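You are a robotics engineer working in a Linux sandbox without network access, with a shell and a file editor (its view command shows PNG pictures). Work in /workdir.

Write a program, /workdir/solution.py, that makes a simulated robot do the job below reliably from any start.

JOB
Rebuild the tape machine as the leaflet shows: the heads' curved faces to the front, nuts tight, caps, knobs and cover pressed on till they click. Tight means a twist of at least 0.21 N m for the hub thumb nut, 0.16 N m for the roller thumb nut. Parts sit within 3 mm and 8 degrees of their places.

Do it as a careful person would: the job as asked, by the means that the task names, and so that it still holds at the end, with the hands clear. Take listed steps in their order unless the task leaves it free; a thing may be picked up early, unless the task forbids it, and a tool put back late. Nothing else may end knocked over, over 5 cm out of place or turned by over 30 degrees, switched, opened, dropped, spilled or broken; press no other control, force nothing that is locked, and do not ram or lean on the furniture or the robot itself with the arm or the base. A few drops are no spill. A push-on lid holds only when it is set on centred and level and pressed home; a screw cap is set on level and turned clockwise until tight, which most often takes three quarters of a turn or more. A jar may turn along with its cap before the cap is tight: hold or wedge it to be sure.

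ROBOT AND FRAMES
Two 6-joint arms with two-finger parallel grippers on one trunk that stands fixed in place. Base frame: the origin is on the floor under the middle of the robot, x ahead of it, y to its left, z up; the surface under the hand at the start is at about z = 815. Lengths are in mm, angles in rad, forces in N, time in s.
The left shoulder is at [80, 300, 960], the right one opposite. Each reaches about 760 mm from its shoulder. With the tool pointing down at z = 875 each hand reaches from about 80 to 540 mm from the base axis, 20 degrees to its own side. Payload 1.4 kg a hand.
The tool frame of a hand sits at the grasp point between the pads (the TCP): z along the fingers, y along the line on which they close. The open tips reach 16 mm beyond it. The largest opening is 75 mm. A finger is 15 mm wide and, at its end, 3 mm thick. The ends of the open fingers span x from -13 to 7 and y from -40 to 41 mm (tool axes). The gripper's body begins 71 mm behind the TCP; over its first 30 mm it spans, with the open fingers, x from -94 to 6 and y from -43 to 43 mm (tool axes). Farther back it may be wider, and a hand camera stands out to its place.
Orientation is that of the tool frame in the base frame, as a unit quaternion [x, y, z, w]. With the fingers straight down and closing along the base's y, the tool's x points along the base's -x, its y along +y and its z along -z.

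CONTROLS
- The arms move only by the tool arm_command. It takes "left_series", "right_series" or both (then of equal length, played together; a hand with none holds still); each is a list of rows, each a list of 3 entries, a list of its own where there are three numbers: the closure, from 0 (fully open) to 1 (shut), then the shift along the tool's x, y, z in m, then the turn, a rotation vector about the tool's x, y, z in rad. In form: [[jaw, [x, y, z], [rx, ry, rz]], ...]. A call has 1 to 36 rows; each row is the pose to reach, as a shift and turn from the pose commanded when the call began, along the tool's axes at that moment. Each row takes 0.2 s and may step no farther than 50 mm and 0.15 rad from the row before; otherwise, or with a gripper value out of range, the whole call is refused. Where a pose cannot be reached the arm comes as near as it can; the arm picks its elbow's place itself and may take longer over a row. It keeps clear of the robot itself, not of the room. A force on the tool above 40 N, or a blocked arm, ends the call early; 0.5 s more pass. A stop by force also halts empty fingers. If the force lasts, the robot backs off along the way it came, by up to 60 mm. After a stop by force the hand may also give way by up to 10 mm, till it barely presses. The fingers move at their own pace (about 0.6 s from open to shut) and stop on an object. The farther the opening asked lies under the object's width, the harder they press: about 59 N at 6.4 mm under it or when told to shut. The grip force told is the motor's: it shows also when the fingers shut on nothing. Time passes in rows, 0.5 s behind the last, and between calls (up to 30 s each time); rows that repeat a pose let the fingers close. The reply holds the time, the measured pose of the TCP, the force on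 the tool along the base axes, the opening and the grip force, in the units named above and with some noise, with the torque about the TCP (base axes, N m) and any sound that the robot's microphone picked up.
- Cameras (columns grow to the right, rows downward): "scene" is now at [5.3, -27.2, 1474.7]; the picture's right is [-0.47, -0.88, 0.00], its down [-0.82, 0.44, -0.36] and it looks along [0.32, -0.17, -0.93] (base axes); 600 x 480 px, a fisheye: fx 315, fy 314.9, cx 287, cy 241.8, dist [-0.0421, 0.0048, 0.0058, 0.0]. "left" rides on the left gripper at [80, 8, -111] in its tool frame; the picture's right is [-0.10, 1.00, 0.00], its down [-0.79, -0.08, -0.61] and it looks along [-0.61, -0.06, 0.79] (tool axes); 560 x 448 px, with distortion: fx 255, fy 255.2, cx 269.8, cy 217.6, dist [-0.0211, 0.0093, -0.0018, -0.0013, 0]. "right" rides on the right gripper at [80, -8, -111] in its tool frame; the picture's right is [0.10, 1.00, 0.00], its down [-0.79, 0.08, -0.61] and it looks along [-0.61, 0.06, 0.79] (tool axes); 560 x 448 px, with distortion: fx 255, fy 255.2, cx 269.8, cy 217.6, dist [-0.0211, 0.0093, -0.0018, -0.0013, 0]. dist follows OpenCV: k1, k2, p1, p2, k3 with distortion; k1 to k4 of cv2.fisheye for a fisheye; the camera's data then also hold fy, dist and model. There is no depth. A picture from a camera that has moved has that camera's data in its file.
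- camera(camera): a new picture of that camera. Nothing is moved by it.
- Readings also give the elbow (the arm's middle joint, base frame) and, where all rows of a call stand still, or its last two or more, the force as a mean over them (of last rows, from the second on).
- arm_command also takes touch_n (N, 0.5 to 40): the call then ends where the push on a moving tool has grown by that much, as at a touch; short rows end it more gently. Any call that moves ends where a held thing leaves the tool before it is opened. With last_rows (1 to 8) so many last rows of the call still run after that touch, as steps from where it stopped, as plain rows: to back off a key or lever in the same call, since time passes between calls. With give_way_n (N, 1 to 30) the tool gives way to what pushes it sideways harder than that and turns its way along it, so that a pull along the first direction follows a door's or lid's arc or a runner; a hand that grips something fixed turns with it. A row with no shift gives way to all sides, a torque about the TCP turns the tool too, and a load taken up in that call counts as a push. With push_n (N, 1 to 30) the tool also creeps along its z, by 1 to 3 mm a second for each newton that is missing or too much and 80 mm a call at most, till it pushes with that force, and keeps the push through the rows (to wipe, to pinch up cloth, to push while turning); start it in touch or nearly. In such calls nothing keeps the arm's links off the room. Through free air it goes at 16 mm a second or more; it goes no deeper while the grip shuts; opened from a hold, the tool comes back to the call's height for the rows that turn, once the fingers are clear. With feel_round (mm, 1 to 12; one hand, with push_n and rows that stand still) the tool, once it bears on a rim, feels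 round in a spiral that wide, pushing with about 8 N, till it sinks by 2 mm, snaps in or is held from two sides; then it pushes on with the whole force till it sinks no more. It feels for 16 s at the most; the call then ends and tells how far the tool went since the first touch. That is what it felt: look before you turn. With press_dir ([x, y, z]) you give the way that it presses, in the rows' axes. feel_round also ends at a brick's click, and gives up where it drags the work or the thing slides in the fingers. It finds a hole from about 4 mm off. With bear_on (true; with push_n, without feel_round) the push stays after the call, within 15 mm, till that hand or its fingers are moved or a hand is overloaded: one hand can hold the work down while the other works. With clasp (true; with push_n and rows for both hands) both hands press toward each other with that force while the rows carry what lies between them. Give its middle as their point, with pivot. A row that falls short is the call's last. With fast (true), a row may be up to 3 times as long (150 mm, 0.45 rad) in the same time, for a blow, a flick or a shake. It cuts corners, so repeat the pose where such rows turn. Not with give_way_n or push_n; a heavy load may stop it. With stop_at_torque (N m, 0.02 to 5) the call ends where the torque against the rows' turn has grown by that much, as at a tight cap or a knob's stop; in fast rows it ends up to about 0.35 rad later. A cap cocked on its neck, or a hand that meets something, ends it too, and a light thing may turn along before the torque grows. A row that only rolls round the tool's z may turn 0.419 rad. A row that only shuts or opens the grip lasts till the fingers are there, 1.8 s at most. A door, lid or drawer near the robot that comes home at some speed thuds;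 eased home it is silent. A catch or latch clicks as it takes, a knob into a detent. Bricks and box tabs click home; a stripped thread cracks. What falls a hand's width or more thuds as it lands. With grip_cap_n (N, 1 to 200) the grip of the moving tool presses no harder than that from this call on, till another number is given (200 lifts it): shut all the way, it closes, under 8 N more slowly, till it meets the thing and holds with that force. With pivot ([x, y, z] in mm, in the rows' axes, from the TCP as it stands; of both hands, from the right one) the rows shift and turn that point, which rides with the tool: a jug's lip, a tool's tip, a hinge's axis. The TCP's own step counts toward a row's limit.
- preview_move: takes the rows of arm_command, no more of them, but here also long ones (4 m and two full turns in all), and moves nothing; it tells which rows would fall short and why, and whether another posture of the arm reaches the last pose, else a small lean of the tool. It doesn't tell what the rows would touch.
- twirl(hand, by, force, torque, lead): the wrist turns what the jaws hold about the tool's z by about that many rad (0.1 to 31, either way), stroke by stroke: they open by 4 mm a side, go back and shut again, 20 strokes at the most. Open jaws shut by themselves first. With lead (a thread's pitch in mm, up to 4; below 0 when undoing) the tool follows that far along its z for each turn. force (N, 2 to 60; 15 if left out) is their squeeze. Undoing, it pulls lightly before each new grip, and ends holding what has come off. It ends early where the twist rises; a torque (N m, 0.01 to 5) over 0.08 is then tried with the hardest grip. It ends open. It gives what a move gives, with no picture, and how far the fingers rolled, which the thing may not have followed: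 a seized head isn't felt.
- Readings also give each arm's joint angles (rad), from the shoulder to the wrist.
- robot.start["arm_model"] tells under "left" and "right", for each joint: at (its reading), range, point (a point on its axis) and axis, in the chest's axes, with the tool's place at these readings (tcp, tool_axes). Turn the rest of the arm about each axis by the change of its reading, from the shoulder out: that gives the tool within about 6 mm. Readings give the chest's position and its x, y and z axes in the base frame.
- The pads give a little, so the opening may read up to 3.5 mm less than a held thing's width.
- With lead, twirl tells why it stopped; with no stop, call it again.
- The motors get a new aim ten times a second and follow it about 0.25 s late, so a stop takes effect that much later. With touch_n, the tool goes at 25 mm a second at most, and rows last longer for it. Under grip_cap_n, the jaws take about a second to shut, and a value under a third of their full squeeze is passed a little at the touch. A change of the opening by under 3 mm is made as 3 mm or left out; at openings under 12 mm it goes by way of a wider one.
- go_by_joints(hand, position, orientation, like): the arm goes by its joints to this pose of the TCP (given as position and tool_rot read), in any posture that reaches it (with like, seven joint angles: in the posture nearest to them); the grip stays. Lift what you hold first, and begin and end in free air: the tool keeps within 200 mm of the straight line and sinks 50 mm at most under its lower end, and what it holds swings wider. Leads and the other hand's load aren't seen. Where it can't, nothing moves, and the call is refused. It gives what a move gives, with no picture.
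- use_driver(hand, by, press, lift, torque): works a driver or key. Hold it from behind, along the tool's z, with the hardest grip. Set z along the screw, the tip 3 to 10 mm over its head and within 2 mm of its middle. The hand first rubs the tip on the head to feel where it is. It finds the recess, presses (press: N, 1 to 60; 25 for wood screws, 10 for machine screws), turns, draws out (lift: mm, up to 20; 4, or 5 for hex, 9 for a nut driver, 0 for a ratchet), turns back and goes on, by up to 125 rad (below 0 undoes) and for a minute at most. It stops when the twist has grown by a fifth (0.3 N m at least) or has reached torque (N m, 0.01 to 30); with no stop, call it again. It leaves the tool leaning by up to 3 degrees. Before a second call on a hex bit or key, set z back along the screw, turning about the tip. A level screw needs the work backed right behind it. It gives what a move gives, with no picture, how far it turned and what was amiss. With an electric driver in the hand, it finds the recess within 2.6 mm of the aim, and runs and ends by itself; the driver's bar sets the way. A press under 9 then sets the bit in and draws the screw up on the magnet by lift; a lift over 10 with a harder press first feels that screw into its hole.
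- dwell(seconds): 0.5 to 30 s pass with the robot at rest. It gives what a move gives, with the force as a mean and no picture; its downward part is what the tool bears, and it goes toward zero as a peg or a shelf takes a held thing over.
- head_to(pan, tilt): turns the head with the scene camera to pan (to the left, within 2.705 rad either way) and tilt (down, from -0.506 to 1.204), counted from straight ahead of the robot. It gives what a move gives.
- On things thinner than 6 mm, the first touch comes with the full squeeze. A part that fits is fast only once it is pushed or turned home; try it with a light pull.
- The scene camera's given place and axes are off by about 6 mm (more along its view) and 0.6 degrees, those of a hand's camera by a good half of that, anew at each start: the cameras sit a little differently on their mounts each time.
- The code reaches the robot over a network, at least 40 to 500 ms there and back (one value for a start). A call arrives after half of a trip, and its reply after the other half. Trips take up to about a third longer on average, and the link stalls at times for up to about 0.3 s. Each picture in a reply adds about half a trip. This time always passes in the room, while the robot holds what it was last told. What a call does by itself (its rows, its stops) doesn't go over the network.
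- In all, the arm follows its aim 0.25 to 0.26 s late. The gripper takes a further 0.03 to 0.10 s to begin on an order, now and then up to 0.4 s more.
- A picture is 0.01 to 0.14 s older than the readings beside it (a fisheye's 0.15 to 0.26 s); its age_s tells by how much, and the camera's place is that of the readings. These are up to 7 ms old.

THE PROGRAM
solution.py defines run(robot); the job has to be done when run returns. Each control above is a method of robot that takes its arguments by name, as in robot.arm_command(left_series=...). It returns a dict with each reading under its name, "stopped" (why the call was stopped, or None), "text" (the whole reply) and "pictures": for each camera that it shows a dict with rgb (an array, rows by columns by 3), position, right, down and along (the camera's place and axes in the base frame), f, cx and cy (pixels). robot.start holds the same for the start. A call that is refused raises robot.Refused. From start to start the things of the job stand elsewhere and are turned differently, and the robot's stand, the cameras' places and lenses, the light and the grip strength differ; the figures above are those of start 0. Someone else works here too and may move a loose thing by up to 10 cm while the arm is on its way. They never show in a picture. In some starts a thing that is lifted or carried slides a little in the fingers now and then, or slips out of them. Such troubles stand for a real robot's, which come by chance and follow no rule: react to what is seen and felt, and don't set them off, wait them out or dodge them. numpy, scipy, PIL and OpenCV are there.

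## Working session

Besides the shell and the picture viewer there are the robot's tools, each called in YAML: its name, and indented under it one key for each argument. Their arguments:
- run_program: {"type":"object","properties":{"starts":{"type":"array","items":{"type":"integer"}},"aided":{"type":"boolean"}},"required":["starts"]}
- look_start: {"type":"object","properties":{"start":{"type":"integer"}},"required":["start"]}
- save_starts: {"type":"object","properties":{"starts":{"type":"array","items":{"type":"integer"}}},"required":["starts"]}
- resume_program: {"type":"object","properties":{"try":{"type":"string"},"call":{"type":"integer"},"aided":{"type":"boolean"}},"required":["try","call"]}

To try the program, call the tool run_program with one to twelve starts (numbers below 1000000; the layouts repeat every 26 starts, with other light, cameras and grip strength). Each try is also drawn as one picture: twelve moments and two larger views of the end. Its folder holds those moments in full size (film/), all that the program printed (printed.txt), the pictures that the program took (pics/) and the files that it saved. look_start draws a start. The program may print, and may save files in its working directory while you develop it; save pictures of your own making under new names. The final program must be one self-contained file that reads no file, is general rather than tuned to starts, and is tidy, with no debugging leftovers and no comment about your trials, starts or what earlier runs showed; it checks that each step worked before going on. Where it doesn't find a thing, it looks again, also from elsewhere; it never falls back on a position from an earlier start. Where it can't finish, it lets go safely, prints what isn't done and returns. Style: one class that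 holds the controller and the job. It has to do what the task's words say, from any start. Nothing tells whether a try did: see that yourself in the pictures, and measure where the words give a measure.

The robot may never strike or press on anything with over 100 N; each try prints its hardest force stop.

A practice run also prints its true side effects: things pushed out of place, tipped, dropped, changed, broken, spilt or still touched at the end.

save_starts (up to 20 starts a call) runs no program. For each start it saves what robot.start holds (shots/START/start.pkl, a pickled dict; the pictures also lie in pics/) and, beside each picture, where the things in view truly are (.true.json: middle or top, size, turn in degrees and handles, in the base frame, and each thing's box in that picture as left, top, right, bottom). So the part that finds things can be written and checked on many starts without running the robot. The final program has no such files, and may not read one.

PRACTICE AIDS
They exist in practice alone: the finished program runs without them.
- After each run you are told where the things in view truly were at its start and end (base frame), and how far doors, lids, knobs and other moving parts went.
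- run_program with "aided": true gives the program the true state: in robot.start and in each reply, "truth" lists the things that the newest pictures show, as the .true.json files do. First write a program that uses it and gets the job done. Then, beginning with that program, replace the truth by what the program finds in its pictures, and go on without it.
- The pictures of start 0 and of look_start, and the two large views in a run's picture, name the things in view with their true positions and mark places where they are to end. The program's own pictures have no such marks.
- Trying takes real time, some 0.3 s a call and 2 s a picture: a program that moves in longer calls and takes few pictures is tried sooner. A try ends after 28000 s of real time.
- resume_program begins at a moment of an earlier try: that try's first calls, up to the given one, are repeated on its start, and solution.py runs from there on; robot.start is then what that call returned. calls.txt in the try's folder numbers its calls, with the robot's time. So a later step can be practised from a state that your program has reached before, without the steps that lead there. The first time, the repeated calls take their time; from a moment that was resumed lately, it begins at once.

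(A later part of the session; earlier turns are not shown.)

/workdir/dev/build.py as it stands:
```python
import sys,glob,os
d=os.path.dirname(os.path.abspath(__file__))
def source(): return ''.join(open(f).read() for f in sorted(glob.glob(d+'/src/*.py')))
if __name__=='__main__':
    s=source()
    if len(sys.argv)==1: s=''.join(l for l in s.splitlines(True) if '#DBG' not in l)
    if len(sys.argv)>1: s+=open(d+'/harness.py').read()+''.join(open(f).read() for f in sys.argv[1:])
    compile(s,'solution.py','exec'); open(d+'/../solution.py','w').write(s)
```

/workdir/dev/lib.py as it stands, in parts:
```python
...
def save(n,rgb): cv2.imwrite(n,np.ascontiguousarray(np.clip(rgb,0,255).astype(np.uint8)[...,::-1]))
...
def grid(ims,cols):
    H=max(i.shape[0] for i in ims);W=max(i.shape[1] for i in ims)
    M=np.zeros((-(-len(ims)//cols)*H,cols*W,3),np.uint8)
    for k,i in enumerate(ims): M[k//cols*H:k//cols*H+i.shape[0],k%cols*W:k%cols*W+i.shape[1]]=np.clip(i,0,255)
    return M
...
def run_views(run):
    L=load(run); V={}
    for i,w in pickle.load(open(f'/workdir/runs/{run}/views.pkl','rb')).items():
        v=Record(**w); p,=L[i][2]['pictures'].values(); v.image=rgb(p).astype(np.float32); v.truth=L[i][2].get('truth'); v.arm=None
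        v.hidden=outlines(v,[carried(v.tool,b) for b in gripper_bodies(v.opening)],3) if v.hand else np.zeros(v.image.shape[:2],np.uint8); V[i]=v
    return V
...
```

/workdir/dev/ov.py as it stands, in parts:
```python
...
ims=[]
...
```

run_program:
  starts: [0,3,4,7,8,12,13,14,15,16,20,22]
  aided: true

```text
start 0: the program ran to its end; ended at 1228 s after 472 calls; force stops 0; side effects: none; picture: runs/025_start0/film.png
truly, at the start (base frame, mm): reel table middle [605.0, 68.0, 747.0], turned -28.0 degrees; hub adaptor middle [612.0, -172.0, 753.0], turned 7.0 degrees; guide roller middle [621.0, 226.0, 750.0], turned 146.0 degrees; reel table middle [520.0, -666.0, 747.0], turned 110.0 degrees; guide roller middle [508.0, -557.0, 750.0], turned 87.0 degrees; erase head middle [471.0, 115.0, 751.0], turned -110.0 degrees; record head middle [407.0, 95.0, 751.0], turned -17.0 degrees; playback head middle [255.0, -28.0, 751.0], turned 125.0 degrees; capstan sleeve middle [319.0, 255.0, 752.0], turned 105.0 degrees; hub thumb nut middle [418.0, 0.0, 748.0], turned -101.0 degrees; roller cap middle [520.0, 131.0, 747.0], turned -78.0 degrees; level knob middle [468.0, 68.0, 750.0], turned -52.0 degrees; hub thumb nut middle [460.0, -453.0, 748.0], turned -87.0 degrees; roller cap middle [409.0, -516.0, 747.0], turned -104.0 degrees; level knob middle [307.0, -665.0, 750.0], turned -102.0 degrees; head cover middle [284.0, -527.0, 757.0], turned -61.0 degrees
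truly, at the end (base frame, mm): reel table middle [479.0, -113.0, 822.0], turned -51.0 degrees; hub adaptor middle [480.0, -113.0, 842.0], turned -1.0 degrees; guide roller middle [380.0, -73.0, 825.0], turned 106.0 degrees; reel table middle [480.0, -343.0, 822.0], turned 140.0 degrees; hub adaptor middle [480.0, -343.0, 842.0], turned 28.0 degrees; guide roller middle [380.0, -383.0, 825.0], turned 103.0 degrees; erase head middle [382.0, -194.0, 831.0], turned -90.0 degrees; pinch roller middle [359.0, -323.0, 825.0], turned 43.0 degrees; hub thumb nut middle [480.0, -113.0, 863.0], turned 84.0 degrees; roller cap middle [380.0, -73.0, 843.0], turned -110.0 degrees; level knob middle [327.0, -103.0, 827.0], turned -74.0 degrees; hub thumb nut middle [480.0, -343.0, 863.0], turned -108.0 degrees; roller cap middle [380.0, -383.0, 843.0], turned -82.0 degrees; level knob middle [327.0, -158.0, 827.0], turned -10.0 degrees; head cover middle [385.0, -228.0, 832.0], turned 90.0 degrees; roller thumb nut middle [359.0, -322.0, 843.0], turned -2.0 degrees
truly, parts that move: tape machine deck record key slides from 0 (shut) to 2 (open) mm: -0 at the start, -0 to -0 on the way, -0 at the end; tape machine deck stop key slides from 0 (shut) to 2 (open) mm: -0 at the start, -0 to -0 on the way, -0 at the end

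start 3: the program ran to its end; ended at 1907 s after 670 calls; force stops 0; side effects: none; picture: runs/025_start3/film.png
truly, at the start (base frame, mm): reel table middle [501.0, 514.0, 747.0], turned 3.0 degrees; hub adaptor middle [662.0, 263.0, 753.0], turned 119.0 degrees; guide roller middle [618.0, 490.0, 750.0], turned -142.0 degrees; reel table middle [703.0, -210.0, 747.0], turned -161.0 degrees; hub adaptor middle [455.0, -236.0, 753.0], turned -22.0 degrees; guide roller middle [381.0, -121.0, 750.0], turned 100.0 degrees; erase head middle [358.0, 209.0, 751.0], turned -57.0 degrees; record head middle [378.0, 150.0, 751.0], turned 162.0 degrees; playback head middle [420.0, 251.0, 751.0], turned -92.0 degrees; pinch roller middle [378.0, -17.0, 750.0], turned 10.0 degrees; hub thumb nut middle [497.0, 326.0, 748.0], turned -59.0 degrees; roller cap middle [553.0, 303.0, 747.0], turned 7.0 degrees; level knob middle [457.0, 391.0, 750.0], turned -93.0 degrees; hub thumb nut middle [629.0, -269.0, 748.0], turned -65.0 degrees; roller cap middle [619.0, -451.0, 747.0], turned -90.0 degrees; level knob middle [563.0, -277.0, 750.0], turned -76.0 degrees
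truly, at the end (base frame, mm): reel table middle [580.0, 137.0, 822.0], turned -42.0 degrees; hub adaptor middle [580.0, 137.0, 842.0], turned 141.0 degrees; guide roller middle [480.0, 177.0, 825.0], turned 180.0 degrees; reel table middle [579.0, -93.0, 822.0], turned 178.0 degrees; hub adaptor middle [580.0, -93.0, 842.0], turned -13.0 degrees; guide roller middle [480.0, -133.0, 825.0], turned 122.0 degrees; erase head middle [483.0, 56.0, 831.0], turned -93.0 degrees; record head middle [490.0, 20.0, 837.0], turned 110.0 degrees; playback head middle [483.0, -12.0, 831.0], turned -90.0 degrees; capstan sleeve middle [497.0, -66.0, 827.0], turned -79.0 degrees; pinch roller middle [459.0, -72.0, 825.0], turned -28.0 degrees; hub thumb nut middle [580.0, 137.0, 863.0], turned -98.0 degrees; roller cap middle [480.0, 177.0, 843.0], turned -13.0 degrees; level knob middle [427.0, 147.0, 827.0], turned -132.0 degrees; hub thumb nut middle [580.0, -93.0, 863.0], turned -55.0 degrees; roller cap middle [480.0, -133.0, 843.0], turned -51.0 degrees
FAILED record head no record head was found

start 4: the program ran to its end; ended at 1275 s after 456 calls; force stops 0; side effects: none; picture: runs/025_start4/film.png
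truly, at the start (base frame, mm): hub adaptor middle [618.0, 500.0, 753.0], turned 119.0 degrees; guide roller middle [314.0, 125.0, 750.0], turned -7.0 degrees; reel table middle [583.0, -178.0, 747.0], turned -176.0 degrees; hub adaptor middle [509.0, -289.0, 753.0], turned 66.0 degrees; guide roller middle [300.0, -32.0, 750.0], turned 100.0 degrees; erase head middle [435.0, 377.0, 751.0], turned -74.0 degrees; record head middle [309.0, 350.0, 751.0], turned -115.0 degrees; playback head middle [413.0, 324.0, 751.0], turned -112.0 degrees; capstan sleeve middle [597.0, 340.0, 752.0], turned 1.0 degrees; pinch roller middle [638.0, -286.0, 750.0], turned -150.0 degrees; hub thumb nut middle [535.0, 347.0, 748.0], turned 39.0 degrees; roller cap middle [355.0, 400.0, 747.0], turned -22.0 degrees; level knob middle [375.0, 444.0, 750.0], turned -69.0 degrees; hub thumb nut middle [385.0, -145.0, 748.0], turned -121.0 degrees; roller cap middle [390.0, -347.0, 747.0], turned 151.0 degrees; level knob middle [439.0, -378.0, 750.0], turned -80.0 degrees
truly, at the end (base frame, mm): reel table middle [530.0, 186.0, 822.0], turned -91.0 degrees; hub adaptor middle [530.0, 187.0, 842.0], turned 81.0 degrees; guide roller middle [430.0, 227.0, 825.0], turned -179.0 degrees; reel table middle [529.0, -43.0, 822.0], turned 138.0 degrees; hub adaptor middle [530.0, -43.0, 842.0], turned 97.0 degrees; guide roller middle [430.0, -83.0, 825.0], turned 131.0 degrees; capstan sleeve middle [447.0, -16.0, 827.0], turned -30.0 degrees; pinch roller middle [409.0, -22.0, 825.0], turned -112.0 degrees; hub thumb nut middle [530.0, 187.0, 863.0], turned 13.0 degrees; roller cap middle [430.0, 227.0, 843.0], turned -52.0 degrees; level knob middle [377.0, 197.0, 827.0], turned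 -106.0 degrees; hub thumb nut middle [530.0, -43.0, 863.0], turned -138.0 degrees; roller cap middle [430.0, -83.0, 843.0], turned -170.0 degrees; level knob middle [377.0, 142.0, 827.0], turned -13.0 degrees; head cover middle [435.0, 72.0, 832.0], turned -90.0 degrees; roller thumb nut middle [409.0, -22.0, 843.0], turned -53.0 degrees

start 7: the program ran to its end; ended at 1227 s after 466 calls; force stops 0; side effects: none; picture: runs/025_start7/film.png
truly, at the start (base frame, mm): reel table middle [413.0, 434.0, 747.0], turned -91.0 degrees; hub adaptor middle [345.0, 336.0, 753.0], turned 177.0 degrees; guide roller middle [532.0, 297.0, 750.0], turned -1.0 degrees; reel table middle [668.0, -305.0, 747.0], turned -50.0 degrees; hub adaptor middle [672.0, -218.0, 753.0], turned 98.0 degrees; guide roller middle [326.0, -65.0, 750.0], turned 94.0 degrees; erase head middle [435.0, 286.0, 751.0], turned -165.0 degrees; record head middle [379.0, 274.0, 751.0], turned -56.0 degrees; playback head middle [302.0, 107.0, 751.0], turned -121.0 degrees; capstan sleeve middle [554.0, 449.0, 752.0], turned -89.0 degrees; pinch roller middle [475.0, -543.0, 750.0], turned -11.0 degrees; hub thumb nut middle [568.0, 246.0, 748.0], turned -162.0 degrees; roller cap middle [616.0, 352.0, 747.0], turned -83.0 degrees; level knob middle [503.0, 250.0, 750.0], turned -67.0 degrees; hub thumb nut middle [419.0, -255.0, 748.0], turned -68.0 degrees; roller cap middle [342.0, -489.0, 747.0], turned -128.0 degrees
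truly, at the end (base frame, mm): reel table middle [530.0, 87.0, 822.0], turned -136.0 degrees; hub adaptor middle [530.0, 87.0, 842.0], turned 146.0 degrees; guide roller middle [430.0, 127.0, 825.0], turned -31.0 degrees; reel table middle [530.0, -143.0, 822.0], turned -28.0 degrees; hub adaptor middle [530.0, -143.0, 842.0], turned 104.0 degrees; guide roller middle [430.0, -183.0, 825.0], turned -124.0 degrees; erase head middle [433.0, 6.0, 831.0], turned -89.0 degrees; pinch roller middle [409.0, -122.0, 825.0], turned 48.0 degrees; hub thumb nut middle [530.0, 87.0, 863.0], turned 173.0 degrees; roller cap middle [430.0, 127.0, 843.0], turned -114.0 degrees; level knob middle [377.0, 97.0, 827.0], turned -98.0 degrees; hub thumb nut middle [530.0, -143.0, 863.0], turned 101.0 degrees; roller cap middle [430.0, -183.0, 843.0], turned -77.0 degrees; level knob middle [377.0, 42.0, 827.0], turned -56.0 degrees; head cover middle [435.0, -28.0, 832.0], turned -90.0 degrees; roller thumb nut middle [409.0, -122.0, 843.0], turned 17.0 degrees

start 8: the program ran to its end; ended at 1177 s after 463 calls; force stops 0; side effects: none; picture: runs/025_start8/film.png
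truly, at the start (base frame, mm): reel table middle [309.0, 92.0, 747.0], turned 175.0 degrees; hub adaptor middle [591.0, 278.0, 753.0], turned 30.0 degrees; guide roller middle [681.0, 339.0, 750.0], turned -161.0 degrees; reel table middle [637.0, -298.0, 747.0], turned 12.0 degrees; hub adaptor middle [567.0, -398.0, 753.0], turned -90.0 degrees; guide roller middle [319.0, -51.0, 750.0], turned -74.0 degrees; erase head middle [421.0, 329.0, 751.0], turned 130.0 degrees; record head middle [330.0, 306.0, 751.0], turned -109.0 degrees; playback head middle [403.0, 270.0, 751.0], turned -115.0 degrees; capstan sleeve middle [598.0, 346.0, 752.0], turned -44.0 degrees; pinch roller middle [345.0, -393.0, 750.0], turned -45.0 degrees; hub thumb nut middle [488.0, 338.0, 748.0], turned -112.0 degrees; roller cap middle [596.0, 442.0, 747.0], turned -66.0 degrees; level knob middle [345.0, 409.0, 750.0], turned 150.0 degrees; hub thumb nut middle [473.0, -202.0, 748.0], turned -65.0 degrees; roller cap middle [452.0, -313.0, 747.0], turned 160.0 degrees
truly, at the end (base frame, mm): reel table middle [530.0, 137.0, 822.0], turned 48.0 degrees; hub adaptor middle [530.0, 137.0, 842.0], turned 23.0 degrees; guide roller middle [430.0, 177.0, 825.0], turned -177.0 degrees; reel table middle [530.0, -93.0, 822.0], turned 34.0 degrees; hub adaptor middle [530.0, -93.0, 842.0], turned -53.0 degrees; guide roller middle [430.0, -133.0, 825.0], turned 99.0 degrees; capstan sleeve middle [447.0, -66.0, 827.0], turned -77.0 degrees; pinch roller middle [409.0, -72.0, 825.0], turned 9.0 degrees; hub thumb nut middle [530.0, 137.0, 863.0], turned -145.0 degrees; roller cap middle [430.0, 177.0, 843.0], turned -95.0 degrees; level knob middle [377.0, 147.0, 827.0], turned 104.0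 degrees; hub thumb nut middle [530.0, -93.0, 863.0], turned -92.0 degrees; roller cap middle [430.0, -133.0, 843.0], turned -171.0 degrees; level knob middle [377.0, 92.0, 827.0], turned -13.0 degrees; head cover middle [435.0, 22.0, 832.0], turned -90.0 degrees; roller thumb nut middle [409.0, -72.0, 843.0], turned -68.0 degrees

start 12: the program ran to its end; ended at 1744 s after 600 calls; force stops 0; side effects: none; picture: runs/025_start12/film.png
truly, at the start (base frame, mm): reel table middle [493.0, 375.0, 747.0], turned 57.0 degrees; hub adaptor middle [649.0, 175.0, 753.0], turned -111.0 degrees; guide roller middle [629.0, -32.0, 750.0], turned -158.0 degrees; reel table middle [621.0, -342.0, 747.0], turned 124.0 degrees; hub adaptor middle [280.0, -529.0, 753.0], turned -133.0 degrees; guide roller middle [638.0, -131.0, 750.0], turned 64.0 degrees; erase head middle [355.0, 247.0, 751.0], turned -8.0 degrees; record head middle [294.0, 196.0, 751.0], turned -146.0 degrees; playback head middle [391.0, 181.0, 751.0], turned -129.0 degrees; capstan sleeve middle [497.0, 175.0, 752.0], turned -121.0 degrees; pinch roller middle [263.0, -261.0, 750.0], turned 117.0 degrees; hub thumb nut middle [566.0, 143.0, 748.0], turned -102.0 degrees; roller cap middle [355.0, 334.0, 747.0], turned -33.0 degrees; level knob middle [488.0, 256.0, 750.0], turned -88.0 degrees; hub thumb nut middle [529.0, -336.0, 748.0], turned -5.0 degrees; roller cap middle [385.0, -479.0, 747.0], turned -136.0 degrees
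truly, at the end (base frame, mm): reel table middle [480.0, 37.0, 822.0], turned 12.0 degrees; hub adaptor middle [480.0, 37.0, 842.0], turned -134.0 degrees; guide roller middle [380.0, 77.0, 825.0], turned 142.0 degrees; reel table middle [480.0, -193.0, 822.0], turned 147.0 degrees; hub adaptor middle [480.0, -193.0, 842.0], turned -64.0 degrees; guide roller middle [380.0, -233.0, 825.0], turned 114.0 degrees; erase head middle [383.0, -44.0, 831.0], turned -89.0 degrees; pinch roller middle [359.0, -173.0, 825.0], turned -45.0 degrees; hub thumb nut middle [480.0, 37.0, 863.0], turned 10.0 degrees; roller cap middle [380.0, 77.0, 843.0], turned -78.0 degrees; level knob middle [327.0, 47.0, 827.0], turned -124.0 degrees; hub thumb nut middle [480.0, -193.0, 863.0], turned 14.0 degrees; roller cap middle [380.0, -233.0, 843.0], turned -99.0 degrees; level knob middle [327.0, -8.0, 827.0], turned -15.0 degrees; head cover middle [382.0, -80.0, 836.0], turned 93.0 degrees; roller thumb nut middle [359.0, -172.0, 843.0], turned -36.0 degrees
truly, parts that move: tape machine deck record key slides from 0 (shut) to 2 (open) mm: -0 at the start, -0 to -0 on the way, -0 at the end
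FAILED head cover no head cover was found

start 13: the program ran to its end; ended at 1325 s after 509 calls; force stops 0; side effects: none; picture: runs/025_start13/film.png
truly, at the start (base frame, mm): reel table middle [724.0, 388.0, 747.0], turned 163.0 degrees; hub adaptor middle [271.0, 533.0, 753.0], turned -53.0 degrees; guide roller middle [249.0, 211.0, 750.0], turned 110.0 degrees; reel table middle [628.0, -258.0, 747.0], turned -72.0 degrees; hub adaptor middle [495.0, -254.0, 753.0], turned 9.0 degrees; guide roller middle [574.0, -186.0, 750.0], turned 71.0 degrees; erase head middle [249.0, 331.0, 751.0], turned -104.0 degrees; record head middle [356.0, 445.0, 751.0], turned -127.0 degrees; playback head middle [326.0, 362.0, 751.0], turned -143.0 degrees; capstan sleeve middle [270.0, 422.0, 752.0], turned 77.0 degrees; pinch roller middle [282.0, 50.0, 750.0], turned -105.0 degrees; hub thumb nut middle [433.0, 404.0, 748.0], turned -109.0 degrees; roller cap middle [480.0, 531.0, 747.0], turned -82.0 degrees; level knob middle [429.0, 497.0, 750.0], turned -100.0 degrees; hub thumb nut middle [480.0, -181.0, 748.0], turned -77.0 degrees; roller cap middle [364.0, -220.0, 747.0], turned -31.0 degrees
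truly, at the end (base frame, mm): reel table middle [480.0, 237.0, 822.0], turned 172.0 degrees; hub adaptor middle [480.0, 237.0, 842.0], turned -113.0 degrees; guide roller middle [381.0, 277.0, 825.0], turned 178.0 degrees; reel table middle [480.0, 7.0, 822.0], turned -42.0 degrees; hub adaptor middle [480.0, 7.0, 842.0], turned 39.0 degrees; guide roller middle [380.0, -33.0, 825.0], turned 109.0 degrees; capstan sleeve middle [397.0, 34.0, 827.0], turned 24.0 degrees; pinch roller middle [359.0, 28.0, 825.0], turned 165.0 degrees; hub thumb nut middle [480.0, 237.0, 863.0], turned -139.0 degrees; roller cap middle [380.0, 277.0, 843.0], turned -144.0 degrees; level knob middle [327.0, 247.0, 827.0], turned -137.0 degrees; hub thumb nut middle [480.0, 7.0, 863.0], turned -67.0 degrees; roller cap middle [380.0, -33.0, 843.0], turned -1.0 degrees; level knob middle [327.0, 192.0, 827.0], turned -25.0 degrees; head cover middle [385.0, 122.0, 832.0], turned -90.0 degrees; roller thumb nut middle [359.0, 28.0, 843.0], turned -86.0 degrees

start 14: the program ran to its end; ended at 1330 s after 509 calls; force stops 0; side effects: none; picture: runs/025_start14/film.png
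truly, at the start (base frame, mm): reel table middle [701.0, 257.0, 747.0], turned 85.0 degrees; hub adaptor middle [401.0, 534.0, 753.0], turned -30.0 degrees; guide roller middle [382.0, 372.0, 750.0], turned 127.0 degrees; reel table middle [650.0, -159.0, 747.0], turned -112.0 degrees; hub adaptor middle [476.0, -487.0, 753.0], turned 9.0 degrees; guide roller middle [598.0, -334.0, 750.0], turned -125.0 degrees; erase head middle [457.0, 385.0, 751.0], turned -72.0 degrees; record head middle [302.0, 265.0, 751.0], turned -78.0 degrees; playback head middle [435.0, 300.0, 751.0], turned -73.0 degrees; capstan sleeve middle [391.0, 300.0, 752.0], turned 21.0 degrees; pinch roller middle [313.0, -4.0, 750.0], turned -124.0 degrees; roller cap middle [610.0, 449.0, 747.0], turned -121.0 degrees; level knob middle [423.0, 463.0, 750.0], turned -55.0 degrees; hub thumb nut middle [538.0, -240.0, 748.0], turned -110.0 degrees; roller cap middle [465.0, -229.0, 747.0], turned -37.0 degrees; level knob middle [316.0, -317.0, 750.0], turned -12.0 degrees
truly, at the end (base frame, mm): reel table middle [530.0, 137.0, 822.0], turned 69.0 degrees; hub adaptor middle [530.0, 137.0, 842.0], turned -86.0 degrees; guide roller middle [430.0, 177.0, 825.0], turned 86.0 degrees; reel table middle [530.0, -93.0, 822.0], turned -84.0 degrees; hub adaptor middle [530.0, -93.0, 842.0], turned 54.0 degrees; guide roller middle [430.0, -133.0, 825.0], turned -104.0 degrees; capstan sleeve middle [447.0, -66.0, 827.0], turned 14.0 degrees; pinch roller middle [409.0, -72.0, 825.0], turned 114.0 degrees; hub thumb nut middle [530.0, 137.0, 863.0], turned 45.0 degrees; roller cap middle [430.0, 177.0, 843.0], turned -152.0 degrees; level knob middle [377.0, 147.0, 827.0], turned -106.0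 degrees; hub thumb nut middle [530.0, -93.0, 863.0], turned -101.0 degrees; roller cap middle [430.0, -133.0, 843.0], turned 11.0 degrees; level knob middle [377.0, 92.0, 827.0], turned 40.0 degrees; head cover middle [435.0, 22.0, 832.0], turned -90.0 degrees; roller thumb nut middle [409.0, -72.0, 843.0], turned -131.0 degrees

start 15: the program ran to its end; ended at 1501 s after 569 calls; force stops 0; side effects: none; picture: runs/025_start15/film.png
truly, at the start (base frame, mm): reel table middle [597.0, 113.0, 747.0], turned -162.0 degrees; hub adaptor middle [362.0, 515.0, 753.0], turned -156.0 degrees; guide roller middle [297.0, 415.0, 750.0], turned -66.0 degrees; reel table middle [614.0, -218.0, 747.0], turned 154.0 degrees; hub adaptor middle [473.0, -475.0, 753.0], turned -14.0 degrees; guide roller middle [516.0, -273.0, 750.0], turned 100.0 degrees; erase head middle [359.0, 345.0, 751.0], turned 26.0 degrees; record head middle [294.0, 296.0, 751.0], turned -57.0 degrees; playback head middle [261.0, 152.0, 751.0], turned -169.0 degrees; pinch roller middle [280.0, -68.0, 750.0], turned -24.0 degrees; hub thumb nut middle [524.0, 299.0, 748.0], turned -116.0 degrees; roller cap middle [505.0, 364.0, 747.0], turned -62.0 degrees; level knob middle [470.0, 284.0, 750.0], turned 88.0 degrees; hub thumb nut middle [418.0, -222.0, 748.0], turned -124.0 degrees; roller cap middle [349.0, -419.0, 747.0], turned -61.0 degrees; level knob middle [260.0, -362.0, 750.0], turned -64.0 degrees
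truly, at the end (base frame, mm): reel table middle [480.0, 137.0, 822.0], turned 169.0 degrees; hub adaptor middle [480.0, 137.0, 842.0], turned 143.0 degrees; guide roller middle [380.0, 177.0, 825.0], turned -111.0 degrees; reel table middle [480.0, -93.0, 822.0], turned 177.0 degrees; hub adaptor middle [480.0, -93.0, 842.0], turned 39.0 degrees; guide roller middle [380.0, -134.0, 825.0], turned 122.0 degrees; capstan sleeve middle [397.0, -66.0, 827.0], turned -42.0 degrees; pinch roller middle [359.0, -72.0, 825.0], turned 30.0 degrees; hub thumb nut middle [480.0, 137.0, 863.0], turned -147.0 degrees; roller cap middle [380.0, 177.0, 843.0], turned -94.0 degrees; level knob middle [327.0, 147.0, 827.0], turned 58.0 degrees; hub thumb nut middle [480.0, -93.0, 863.0], turned 166.0 degrees; roller cap middle [380.0, -133.0, 843.0], turned -8.0 degrees; level knob middle [327.0, 92.0, 827.0], turned 35.0 degrees; head cover middle [385.0, 22.0, 832.0], turned -90.0 degrees; roller thumb nut middle [359.0, -72.0, 843.0], turned 152.0 degrees

start 16: the program ran to its end; ended at 1379 s after 571 calls; force stops 0; side effects: none; picture: runs/025_start16/film.png
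truly, at the start (base frame, mm): reel table middle [727.0, 194.0, 747.0], turned 107.0 degrees; hub adaptor middle [644.0, 387.0, 753.0], turned -50.0 degrees; guide roller middle [544.0, 228.0, 750.0], turned 36.0 degrees; reel table middle [665.0, -542.0, 747.0], turned 11.0 degrees; hub adaptor middle [381.0, -253.0, 753.0], turned -173.0 degrees; guide roller middle [345.0, -406.0, 750.0], turned -53.0 degrees; erase head middle [407.0, 195.0, 751.0], turned -59.0 degrees; record head middle [377.0, 120.0, 751.0], turned -61.0 degrees; playback head middle [464.0, 125.0, 751.0], turned -48.0 degrees; capstan sleeve middle [489.0, 356.0, 752.0], turned -12.0 degrees; pinch roller middle [389.0, -547.0, 750.0], turned 160.0 degrees; hub thumb nut middle [584.0, 164.0, 748.0], turned -91.0 degrees; roller cap middle [430.0, 289.0, 747.0], turned -66.0 degrees; level knob middle [410.0, 243.0, 750.0], turned 4.0 degrees; roller cap middle [570.0, -455.0, 747.0], turned -81.0 degrees; level knob middle [462.0, -563.0, 750.0], turned -69.0 degrees
truly, at the end (base frame, mm): reel table middle [580.0, -13.0, 822.0], turned 75.0 degrees; hub adaptor middle [579.0, -13.0, 842.0], turned -81.0 degrees; guide roller middle [480.0, 27.0, 825.0], turned 6.0 degrees; reel table middle [580.0, -243.0, 822.0], turned 42.0 degrees; hub adaptor middle [580.0, -243.0, 842.0], turned -165.0 degrees; guide roller middle [480.0, -283.0, 825.0], turned -23.0 degrees; erase head middle [482.0, -94.0, 831.0], turned -91.0 degrees; pinch roller middle [459.0, -222.0, 825.0], turned -156.0 degrees; hub thumb nut middle [580.0, -13.0, 863.0], turned -129.0 degrees; roller cap middle [480.0, 27.0, 843.0], turned -96.0 degrees; level knob middle [427.0, -3.0, 827.0], turned -26.0 degrees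; hub thumb nut middle [580.0, -243.0, 863.0], turned -127.0 degrees; roller cap middle [480.0, -283.0, 843.0], turned -58.0 degrees; level knob middle [427.0, -58.0, 827.0], turned -1.0 degrees; head cover middle [485.0, -128.0, 832.0], turned 90.0 degrees; roller thumb nut middle [459.0, -222.0, 843.0], turned -29.0 degrees
truly, parts that move: tape machine deck record key slides from 0 (shut) to 2 (open) mm: -0 at the start, -0 to -0 on the way, -0 at the end

start 20: the program ran to its end; ended at 1402 s after 492 calls; force stops 0; side effects: none; picture: runs/025_start20/film.png
truly, at the start (base frame, mm): reel table middle [449.0, 352.0, 747.0], turned -121.0 degrees; hub adaptor middle [250.0, 394.0, 753.0], turned -87.0 degrees; reel table middle [572.0, -385.0, 747.0], turned 176.0 degrees; hub adaptor middle [219.0, -436.0, 753.0], turned 94.0 degrees; guide roller middle [557.0, -206.0, 750.0], turned -67.0 degrees; erase head middle [263.0, 292.0, 751.0], turned -111.0 degrees; record head middle [294.0, 188.0, 751.0], turned -116.0 degrees; playback head middle [232.0, 210.0, 751.0], turned -169.0 degrees; capstan sleeve middle [388.0, 457.0, 752.0], turned -116.0 degrees; pinch roller middle [396.0, -506.0, 750.0], turned 152.0 degrees; hub thumb nut middle [313.0, 273.0, 748.0], turned -102.0 degrees; roller cap middle [373.0, 390.0, 747.0], turned -84.0 degrees; level knob middle [410.0, 283.0, 750.0], turned 15.0 degrees; hub thumb nut middle [495.0, -275.0, 748.0], turned -128.0 degrees; roller cap middle [496.0, -437.0, 747.0], turned -88.0 degrees; level knob middle [403.0, -298.0, 750.0], turned -93.0 degrees
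truly, at the end (base frame, mm): reel table middle [430.0, 87.0, 822.0], turned -158.0 degrees; hub adaptor middle [430.0, 87.0, 842.0], turned -176.0 degrees; guide roller middle [330.0, 126.0, 825.0], turned 52.0 degrees; reel table middle [430.0, -143.0, 822.0], turned -146.0 degrees; hub adaptor middle [430.0, -143.0, 842.0], turned 97.0 degrees; guide roller middle [330.0, -183.0, 825.0], turned -45.0 degrees; erase head middle [332.0, 6.0, 831.0], turned -91.0 degrees; pinch roller middle [309.0, -123.0, 825.0], turned -141.0 degrees; hub thumb nut middle [430.0, 87.0, 863.0], turned -142.0 degrees; roller cap middle [330.0, 127.0, 843.0], turned -129.0 degrees; level knob middle [277.0, 97.0, 827.0], turned -23.0 degrees; hub thumb nut middle [430.0, -143.0, 863.0], turned -86.0 degrees; roller cap middle [330.0, -183.0, 843.0], turned -51.0 degrees; level knob middle [277.0, 42.0, 827.0], turned -41.0 degrees; head cover middle [335.0, -28.0, 832.0], turned 90.0 degrees; roller thumb nut middle [309.0, -122.0, 843.0], turned -30.0 degrees

start 22: the program ran to its end; ended at 1192 s after 478 calls; force stops 0; side effects: none; picture: runs/025_start22/film.png
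truly, at the start (base frame, mm): reel table middle [546.0, 498.0, 747.0], turned -174.0 degrees; hub adaptor middle [643.0, 337.0, 753.0], turned -148.0 degrees; guide roller middle [272.0, 483.0, 750.0], turned 43.0 degrees; reel table middle [646.0, -220.0, 747.0], turned -82.0 degrees; hub adaptor middle [509.0, -206.0, 753.0], turned -82.0 degrees; guide roller middle [376.0, -382.0, 750.0], turned -112.0 degrees; erase head middle [370.0, 384.0, 751.0], turned 72.0 degrees; record head middle [286.0, 310.0, 751.0], turned -67.0 degrees; playback head middle [337.0, 315.0, 751.0], turned -99.0 degrees; capstan sleeve middle [246.0, 244.0, 752.0], turned 95.0 degrees; pinch roller middle [608.0, -74.0, 750.0], turned 30.0 degrees; hub thumb nut middle [564.0, 303.0, 748.0], turned -99.0 degrees; roller cap middle [430.0, 504.0, 747.0], turned -125.0 degrees; level knob middle [336.0, 450.0, 750.0], turned -123.0 degrees; hub thumb nut middle [450.0, -183.0, 748.0], turned -89.0 degrees; roller cap middle [304.0, -248.0, 747.0], turned -119.0 degrees
truly, at the end (base frame, mm): reel table middle [480.0, 187.0, 822.0], turned 149.0 degrees; hub adaptor middle [480.0, 187.0, 842.0], turned -171.0 degrees; guide roller middle [380.0, 227.0, 825.0], turned -10.0 degrees; reel table middle [480.0, -43.0, 822.0], turned -60.0 degrees; hub adaptor middle [480.0, -43.0, 842.0], turned -68.0 degrees; guide roller middle [379.0, -83.0, 825.0], turned -60.0 degrees; capstan sleeve middle [397.0, -16.0, 827.0], turned 145.0 degrees; pinch roller middle [359.0, -22.0, 825.0], turned 35.0 degrees; hub thumb nut middle [480.0, 187.0, 863.0], turned -155.0 degrees; roller cap middle [380.0, 227.0, 843.0], turned -171.0 degrees; level knob middle [327.0, 197.0, 827.0], turned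 -176.0 degrees; hub thumb nut middle [480.0, -43.0, 863.0], turned -94.0 degrees; roller cap middle [380.0, -83.0, 843.0], turned -97.0 degrees; level knob middle [327.0, 142.0, 827.0], turned 61.0 degrees; head cover middle [385.0, 72.0, 832.0], turned -90.0 degrees; roller thumb nut middle [359.0, -22.0, 843.0], turned -169.0 degrees
```

```bash
cd /workdir/dev
cat o.sh; grep -n -m1 -A60 '== record head' ../runs/025_start3/out.txt | grep -v settle | cut -c1-170 | head -60
```

```text
#!/bin/bash
# o.sh RUN [grep -v pattern]
grep -v "${2:-settle}" /workdir/runs/$1/out.txt | tr -s ' ' | sed 's/np.float64//g; s/array//g; s/\[ /[/g; s/ \]/]/g' | cut -c1-${3:-230}
22:== record head 125.8 49 [-144.  127.] False ('left', np.float64(2.0), np.float64(9.3), 'pitch', np.float64(0.8), '')
23-  measure 50 False [2.4 1.8 1.9] [ 5.6 -2.3 -0.4  0.1 -0. ] 75 105
24-  changed record head [-149.  124.]
25-== record head 140.8 51 [-149.  124.] True ('left', np.float64(0.5), np.float64(5.6), 'pitch', np.float64(0.7), '')
26-  measure 52 False [1.5 0.3 0.2] [ 0.8 -0.7  0.   0.1 -0. ] 76 105
30-  measure 56 False [2.2 1.5 1.4] [ 1.8  1.4  0.1  0.1 -0. ] 40 105
31-  down [ -9.07   3.39 -17.23]
32-  TROUBLE 160.3 the fingers did not come down round the record head
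33-== record head 162.4 60 [-146.  122.] True ('left', np.float64(4.6), np.float64(6.7), 'pitch', np.float64(0.6), '')
34-  measure 61 False [0.9 0.2 0.2] [ 0.3 -0.9 -0.1  0.  -0. ] 76 105
38-  measure 65 False [1.5 0.7 0.1] [ 0.5 -0.7 -0.  -0.  -0. ] 74 105
39-  down [ 1.91 -0.94 -1.78]
40-  grip 21.6 23.0 [-0.14  0.29  1.23]
41-  held 68 True [-2.  -0.5 -3.7] [ 1.5 42.1 -2.3  0.1] 68 105
42-  peck [6 0] [ 8.56 -3.19  3.83] 9.0 3.1
43-  peck [-0.25 -2.75] [ 6.9  -4.28  3.89] 3.8 4.6
44-  peck [-0.25 -2.75] [ 6.72 -3.41  3.52] 3.9 5.1
45-  peck [-0.25 -2.75] [ 6.68 -3.04  3.41] 3.8 3.2
46-  peck [-0.25 -2.75] [ 6.73 -2.89  3.42] 3.7 3.2
47-  peck [-0.25 -2.75] [ 3.46 -1.73 16.11] 3.5 11.5
48-  peck [ 8.  -3.5] [ 1.57 -0.52 14.51] 16.1 7.0
49-  peck [ 8.  -3.5] [ 4.05 -0.6  14.4 ] 15.3 7.1
50-  peck [ 8.  -3.5] [ 1.6  -0.72 14.3 ] 14.5 6.6
51-  peck [ 8.  -3.5] [ 3.93 -2.11 14.47] 14.5 6.9
52-  peck [ 8.  -3.5] [ 4.37 -2.75 14.61] 14.5 6.9
53-  peck [ 8.  -3.5] [ 6.44 -3.82  5.56] 14.5 0.9
54-  IN record head 12 sight [-0.06 -0.84 -0.54] across [1. 0.] middle [-0.21 -2.77] landed [ 6.44 -3.82  5.56] top 5.49
55-  home [ 0.07 -0.64 -2.01] [-1.1  1.4  5.1]
56-  height 83 True -1.4 felt -2.0 [-0.4  0. ] -1.59 47 88 T[ 9. -4.  8.] 38
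57-  height 85 True 2.1 felt -2.0 [ 0.7 -0.1] 0.02 28 113 T[ 9. -4.  8.] 38
58-  height 87 True 2.1 felt -2.0 [-0.5 -0.6] 1.59 34 127 T[ 9. -4.  8.] 38
59-  TROUBLE 227.6 the record head is not seen on its post
60-  search ['record head'] 0 5647
61-  search ['record head'] 1 1966
62-  search ['record head'] 2 461
63-  search ['record head'] 3 224
64-  search ['record head'] 4 129
65-  search ['record head'] 5 4499
66-  search ['record head'] 6 518
67-  search ['record head'] 7 109
68-  search ['record head'] 8 109
69-  search ['record head'] 9 109
70-  search ['record head'] 10 109
71-  search ['record head'] 11 109
72-  search ['record head'] 12 109
73-  search ['record head'] 13 109
74-  search ['record head'] 14 526
75-  search ['record head'] 15 229
76-  search ['record head'] 16 186
77-  search ['record head'] 17 165
78-  search ['record head'] 18 117
79-  search ['record head'] 19 117
80-  search ['record head'] 20 116
81-  search ['record head'] 21 115
82-  search ['record head'] 22 115
```

```bash
cd /workdir/dev; grep -n -m1 -A75 '== head cover' ../runs/025_start12/out.txt | grep -v settle | cut -c1-170 | head -60; for n in 0 3 4 7 8 12 13 14 15 16 20 22; do echo "$n: $(grep -c peck ../runs/025_start$n/out.txt) pecks; $(grep -E 'TROUBLE' ../runs/025_start$n/out.txt | cut -c10-90 | tr '\n' ';') $(grep -E 'READY' ../runs/025_start$n/out.txt)"; done; grep REAL ../runs/025_start3/out.txt
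```

```text
130:== head cover 489.9 167 [-136. -285.] True ('right', np.float64(0.1), np.float64(0.2), 'pitch', np.float64(-0.1), '')
131-  measure 168 False [1.6 1.3 1.1] [ 3.3  1.9 -0.1 -0.  -0. ] 99 100
134-  measure 171 False [1.6 1.3 1.2] [ 0.3  0.2 -0.2  0.  -0. ] 92 95
135-  down [ 0.33 -0.01 -0.91]
136-  grip 40.2 41.0 [ 0.3   0.36 -0.92]
137-  held 175 True [ 0.6 -0.3 -0.4] [-0.2  0.4 -0.4 -0.3] 84 100
138-  peck [6 0] [ 6.51  0.94 26.38] 28.0 7.5
139-  peck [0. 1.] [-0.47  0.53 11.44] 26.4 0.3
140-  IN head cover 2 sight [-0.06  0.43 -0.9 ] across [-1.    0.01] middle [-0.12  0.9 ] landed [-0.47  0.53 11.44] top -1.62
141-  home [0.14 0.49 4.71] [1.9 2.4 7.4]
142-  height 180 True 17.1 felt 4.7 [-1.3 -0.3] 0.05 45 100 
143-  height 182 True 6.6 felt 4.7 [-0.5  0.1] 0.01 46 113 
144-  height 185 True 4.0 felt 4.7 [ 0.3 -0.3] 0.05 44 135 
145-  TROUBLE 535.5 the head cover is not seen on its post
146-  search ['head cover'] 0 2254
147-  search ['head cover'] 1 1577
148-  search ['head cover'] 2 600
149-  search ['head cover'] 3 385
150-  search ['head cover'] 4 190
151-  search ['head cover'] 5 190
152-  search ['head cover'] 6 190
153-  search ['head cover'] 7 190
154-  search ['head cover'] 8 190
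155-  search ['head cover'] 9 190
156-  search ['head cover'] 10 186
157-  search ['head cover'] 11 186
158-  search ['head cover'] 12 186
159-  search ['head cover'] 13 186
160-  search ['head cover'] 14 429
161-  search ['head cover'] 15 238
162-  search ['head cover'] 16 189
163-  search ['head cover'] 17 189
164-  search ['head cover'] 18 189
165-  search ['head cover'] 19 189
166-  search ['head cover'] 20 189
167-  search ['head cover'] 21 189
168-  search ['head cover'] 22 189
169-  search ['head cover'] 23 185
170-  search ['head cover'] 24 185
171-  search ['head cover'] 25 185
172-  search ['head cover'] 26 185
173-  search ['head cover'] 27 1448
174-  search ['head cover'] 28 516
175-  search ['head cover'] 29 306
176-  search ['head cover'] 30 251
177-  search ['head cover'] 31 189
178-  search ['head cover'] 32 181
179-  search ['head cover'] 33 181
180-  search ['head cover'] 34 181
181-  search ['head cover'] 35 181
182-  search ['head cover'] 36 181
183-  search ['head cover'] 37 181
184-  search ['head cover'] 38 181
185-  search ['head cover'] 39 162
186-FAILED head cover no head cover was found
187-== guide roller 922.5 316 [211. -52.] True ('right', np.float64(3.9), np.float64(5.0), 'pitch', np.float64(-0.5), '')
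188-  measure 317 False [0.6 0.5 1. ] [ 0.3 -0.2  0.5  0.   0. ] 92 98
193-  measure 322 False [1.4 1.6 1.6] [0.  1.2 0.7 0.  0. ] 89 89
194-  down [-3.25  2.25 -5.  ]
195-  grip 26.5 28.0 [-0.2  -0.15 -0.62]
0: 70 pecks;  180.7 what the fingers met is not as wide as the playback head; READY 79.0 0 
3: 104 pecks;  160.3 the fingers did not come down round the record head; 227.6 the record head is not seen on its post; READY 70.6 3 MISS head cover[-151 -332]; EXTRA head cover[-122 -299]
4: 72 pecks;  962.8 stopped in row 22 (right hand): the held thing left the tool; the commande; READY 73.3 4 MISS level knob[-99 372]; EXTRA level knob[-120  316]
7: 85 pecks;  READY 65.2 7 
8: 76 pecks;  READY 63.5 8 MISS guide roller[207 317]; EXTRA guide roller[179 232]; EXTRA head cover[183 110]
12: 75 pecks;  535.5 the head cover is not seen on its post; READY 74.2 12 
13: 81 pecks;  READY 68.4 13 EXTRA guide roller[-175  220]; EXTRA reel table[-241 -484]; EXTRA reel table[-242 -376]; EXTRA reel table[-238 -432]; EXTRA reel table[-244 -184]; EXTRA guide roller[-175   90]
14: 76 pecks;  734.7 stopped in row 10 (right hand): the held thing left the tool; the commande; READY 72.3 14 
15: 117 pecks;  103.6 stopped in row 6 (left hand): the held thing left the tool; the commanded ; 385.1 the pinch roller did not go onto its post; READY 66.3 15 EXTRA erase head[-66 321]
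16: 92 pecks;  1276.9 stopped in row 3 (left hand): the held thing left the tool; the commanded; READY 82.5 16 off hub adaptor 13; EXTRA head cover[187 116]
20: 77 pecks;  READY 99.0 20 
22: 90 pecks;  READY 77.6 22 
REAL 2449 {'arm_command': 1796, 'head_to': 31, 'dwell': 22, 'camera': 274} cpu 263 sim 1906.2
```

```bash
cd /workdir/dev; cat ov.py; cat show.py; cat > t61.py <<'E'
from lib import *
import sys
run=sys.argv[1]; V=run_views(run); ims=[]
for c in map(int,sys.argv[2:]):
    im=V[c].image[::-1,::-1].copy() if V[c].hand else V[c].image.copy(); im=np.ascontiguousarray(im.astype(np.uint8)); cv2.putText(im,str(c),(2,14),0,.5,(255,255,0),1); ims.append(im)
save('m.png',grid(ims,min(len(ims),3) if len(ims)!=4 else 2))
E
OMP_NUM_THREADS=1 python3 t61.py 025_start3 56 61 65 68 83 85
```

```text
"""ov.py RUN call.. : crops round the held part / the part nearest the tool, with the model as believed before that picture"""
from lib import *
import sys
ims=[]
for a in sys.argv[1:]:
    if '_' in a: V=run_views(a); continue
    v=V[int(a)]
    if v.load: n,F=v.load[0],v.tool@v.load[1]
    else: n,F,_=min(v.parts,key=lambda p:np.linalg.norm((p[1]-v.tool)[:3,3]))
    ims.append(overlay(v,KINDS[n],F,KINDS[n].radius*1.3+14,260,f'{a} {n} {v.located}'))
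save('m.png',grid(ims,5))
from lib import *
import sys
L=pickle.load(open(f'/workdir/runs/{sys.argv[1]}/log.pkl','rb'))
for i in range(int(sys.argv[2]),int(sys.argv[3])+1):
    n,k,r=L[i]; h='left' if 'left_series' in k or k.get('hand')=='left' else 'right'
    extra=[l for l in r['text'].split('\n') if not any(l.startswith(p) for p in('time','left_','right_','chest','head pan','truth'))]
    print(i,n,{a:(len(b) if 'series' in a else b) for a,b in k.items()},r.get('time'),r.get(h+'_position'),r.get(h+'_contact_force'),r.get(h+'_moment'),r.get(h+'_gripper_width'),r['stopped'],' | '.join(extra)[:int(sys.argv[4]) if len(sys.argv)>4 else 300])
```

View /workdir/dev/m.png

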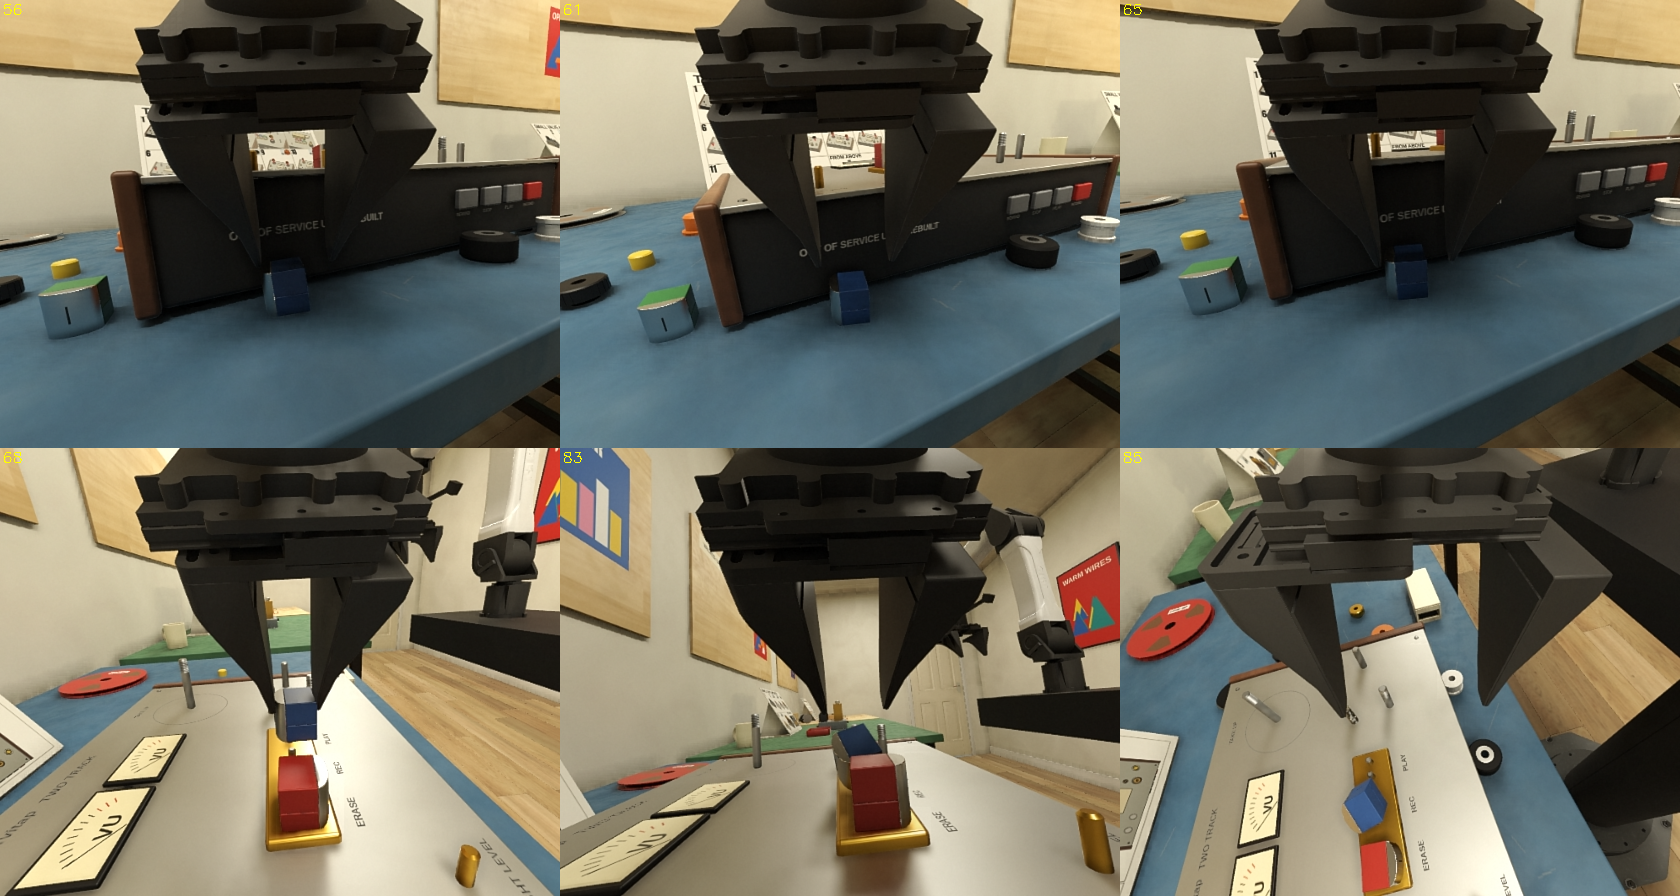

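```bash
cd /workdir/dev; OMP_NUM_THREADS=1 python3 t61.py 025_start12 175 180 182 185; for n in 4 14 15 16; do echo "--- $n"; grep -B4 -A5 'held thing left' ../runs/025_start$n/out.txt | grep -v settle | sed 's/np.float64//g' | cut -c1-150; done; echo; grep -B48 -A3 'pinch roller did not' ../runs/025_start15/out.txt | grep -v settle | cut -c1-110 | tr -s ' ' | head -30
```

```text
--- 4
  turn 30.6 h 3.4 twist 0.04 0.13 [ 1.2 -0.8  5.9] 29.9 0
  turn 33.0 h 2.9 twist -0.04 0.13 [ 1.5 -1.3  4.1] 30.8 0
  turn 35.5 h 2.4 twist -0.09 0.12 [ 0.6 -0.3  4.6] 29.9 0
  turn 38.0 h 2.0 twist 0.11 0.13 [ 1.5 -1.3  4.2] 30.4 0
  TROUBLE 962.8 stopped in row 22 (right hand): the held thing left the tool; the commanded pose is now the measured one
  arc right 2.5 0.8 9.2
  height 353 True -0.2 felt 9.2 [-0.1  0.1] 0.0 78 80 T[1. 0. 0.] 0
  arc right 2.5 0.8 -0.2
--- 14
  measure 292 False [1.6 1.8 1.8] [ 0.6  0.7  0.3 -0.  -0. ] 65 67
  down [-0.1   1.2  -0.94]
  grip 54.5 56.9 [ 0.2  -0.09 -0.33]
  TROUBLE 734.7 stopped in row 10 (right hand): the held thing left the tool; the commanded pose is now the measured one
== reel table 736.5 297 [226. 235.] True ('left', (2.6), (5.4), 'pitch', (0.6), '')
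  measure 299 False [2.2 2.2 3.3] [ 2.7 -1.2 -3.  -0.  -0. ] 121 136
--- 15
  measure 37 False [ 8.4 10.4  6.4] [-0.9 -1.1  1.3 -0.   0. ] 95 105
  down [-2.89 -0.81 -1.07]
  grip 22.3 23.0 [ 0.17 -0.76  1.01]
  TROUBLE 103.6 stopped in row 6 (left hand): the held thing left the tool; the commanded pose is now the measured one
  search ['erase head'] 0 6052
== erase head 118.3 52 [-56. 325.] True ('left', (0.1), (0.2), 'pitch', (0.0), '')
  measure 53 False [ 7.9 10.1  6.8] [-2.  -2.8  4.2 -0.5  0. ] 109 125
--- 16
  turn 40.6 h 0 twist 0.17 0.13 [1.  6.4 1.3] 30.7 3
  SHORT  row 2 (row 2: the arm can't take that pose from this posture; short by 2.0 mm and 0.07 rad)
  turn 40.7 h 0 twist 0.13 0.13 [-0.2  6.2  0.8] 30.7 2
  SHORT  row 2 (row 2: the arm can't take that pose from this posture; short by 2.0 mm and 0.07 rad)
  TROUBLE 1276.9 stopped in row 3 (left hand): the held thing left the tool; the commanded pose is now the measured one
  arc left 2.0 1.0 6.5
  height 523 True -0.7 felt 6.5 [ 0.2 -0.3] -0.0 69 85 T[1. 0. 0.] 0

 measure 104 True [0.3 0.2 0.3] [ 0.8 0.7 -0.1 -0. -0. ] 95 111
 down [-1.31 0.81 -0.65]
 grip 23.0 24.0 [ 0.53 -0.02 1.09]
 held 107 True [1.8 0. 0.2] [ 0. 1.1 0.7 -0.5] 85 95
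 peck [6 0] [ 5.53 -1.41 7.57] 9.0 8.1
 peck [1. 0.] [ 2.04 -1.65 7.4 ] 7.6 8.0
 peck [0.75 0. ] [ 0.48 -0.16 7.21] 7.5 8.0
 peck [1.5 0.25] [0.74 0.19 7.31] 7.4 8.1
 peck [2. 0.25] [ 2.53 1.4 -0.28] 7.4 4.7
 IN playback head 5 sight [ 0.75 -0.08 -0.66] across [-0. 1.] middle [ 0.95 -0.1 ] landed [ 2.53 1.4 -0.28
 home [-0.1 -0.1 1.07] [ 1.6 -2.6 9.9]
 height 115 True 0.9 felt 1.1 [0.1 0.5] -0.02 104 115 T[1. 0. 0.] 0
== pinch roller 282.2 116 [-146. -88.] True ('left', np.float64(5.4), np.float64(6.6), 'pitch', np.float64(0.
 measure 117 True [0.1 0.2 0.2] [-0.3 0.1 -0.1 0. -0. ] 103 103
 measure 120 True [0.1 0.3 0.2] [0. 0. 0. 0. 0.] 0 0
 measure 123 False [1.1 1.2 0.9] [0. 0. 0. 0. 0.] 0 0
 down [-1.03 1.39 -1.27]
 grip 34.9 36.0 [-0.52 0.08 0.41]
 held 126 True [ 1.2 -0.2 -1.8] [ 0. 0.5 0. -1.3] 110 114
 peck [ 4.19 -4.29] [ 3.51 -4.23 30.78] 32.0 7.4
 peck [-0.75 -0.5 ] [-0.94 0.65 30.44] 30.8 6.4
 peck [-0.5 -0.75] [ 0.36 -1.84 19.12] 30.6 1.7
 IN pinch roller 3 sight [-0.43 -0.31 -0.85] across [ 0.7 -0.72] middle [-0.69 -0.5 ] landed [ 0.36 -1.84 19
 home [-0.12 -0.03 19.27] [ 2.6 -5.9 10.7]
 peck [0.5 0.25] [ 0.2 0.52 19.79] 19.3 9.1
 peck [ 0.25 -1. ] [-0.09 -0.02 19.61] 19.5 9.9
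 peck [ 0.5 -1.25] [ 0.36 0.28 19.83] 19.6 7.9
 peck [ 0. -1.5] [ 0.36 0.28 19.83] 19.7 6.9
 peck [-0.25 -1.5 ] [ 0.18 0.13 19.91] 19.8 6.4
 peck [-0.5 -1.5] [-0.44 -0.24 20. ] 19.8 6.2
```

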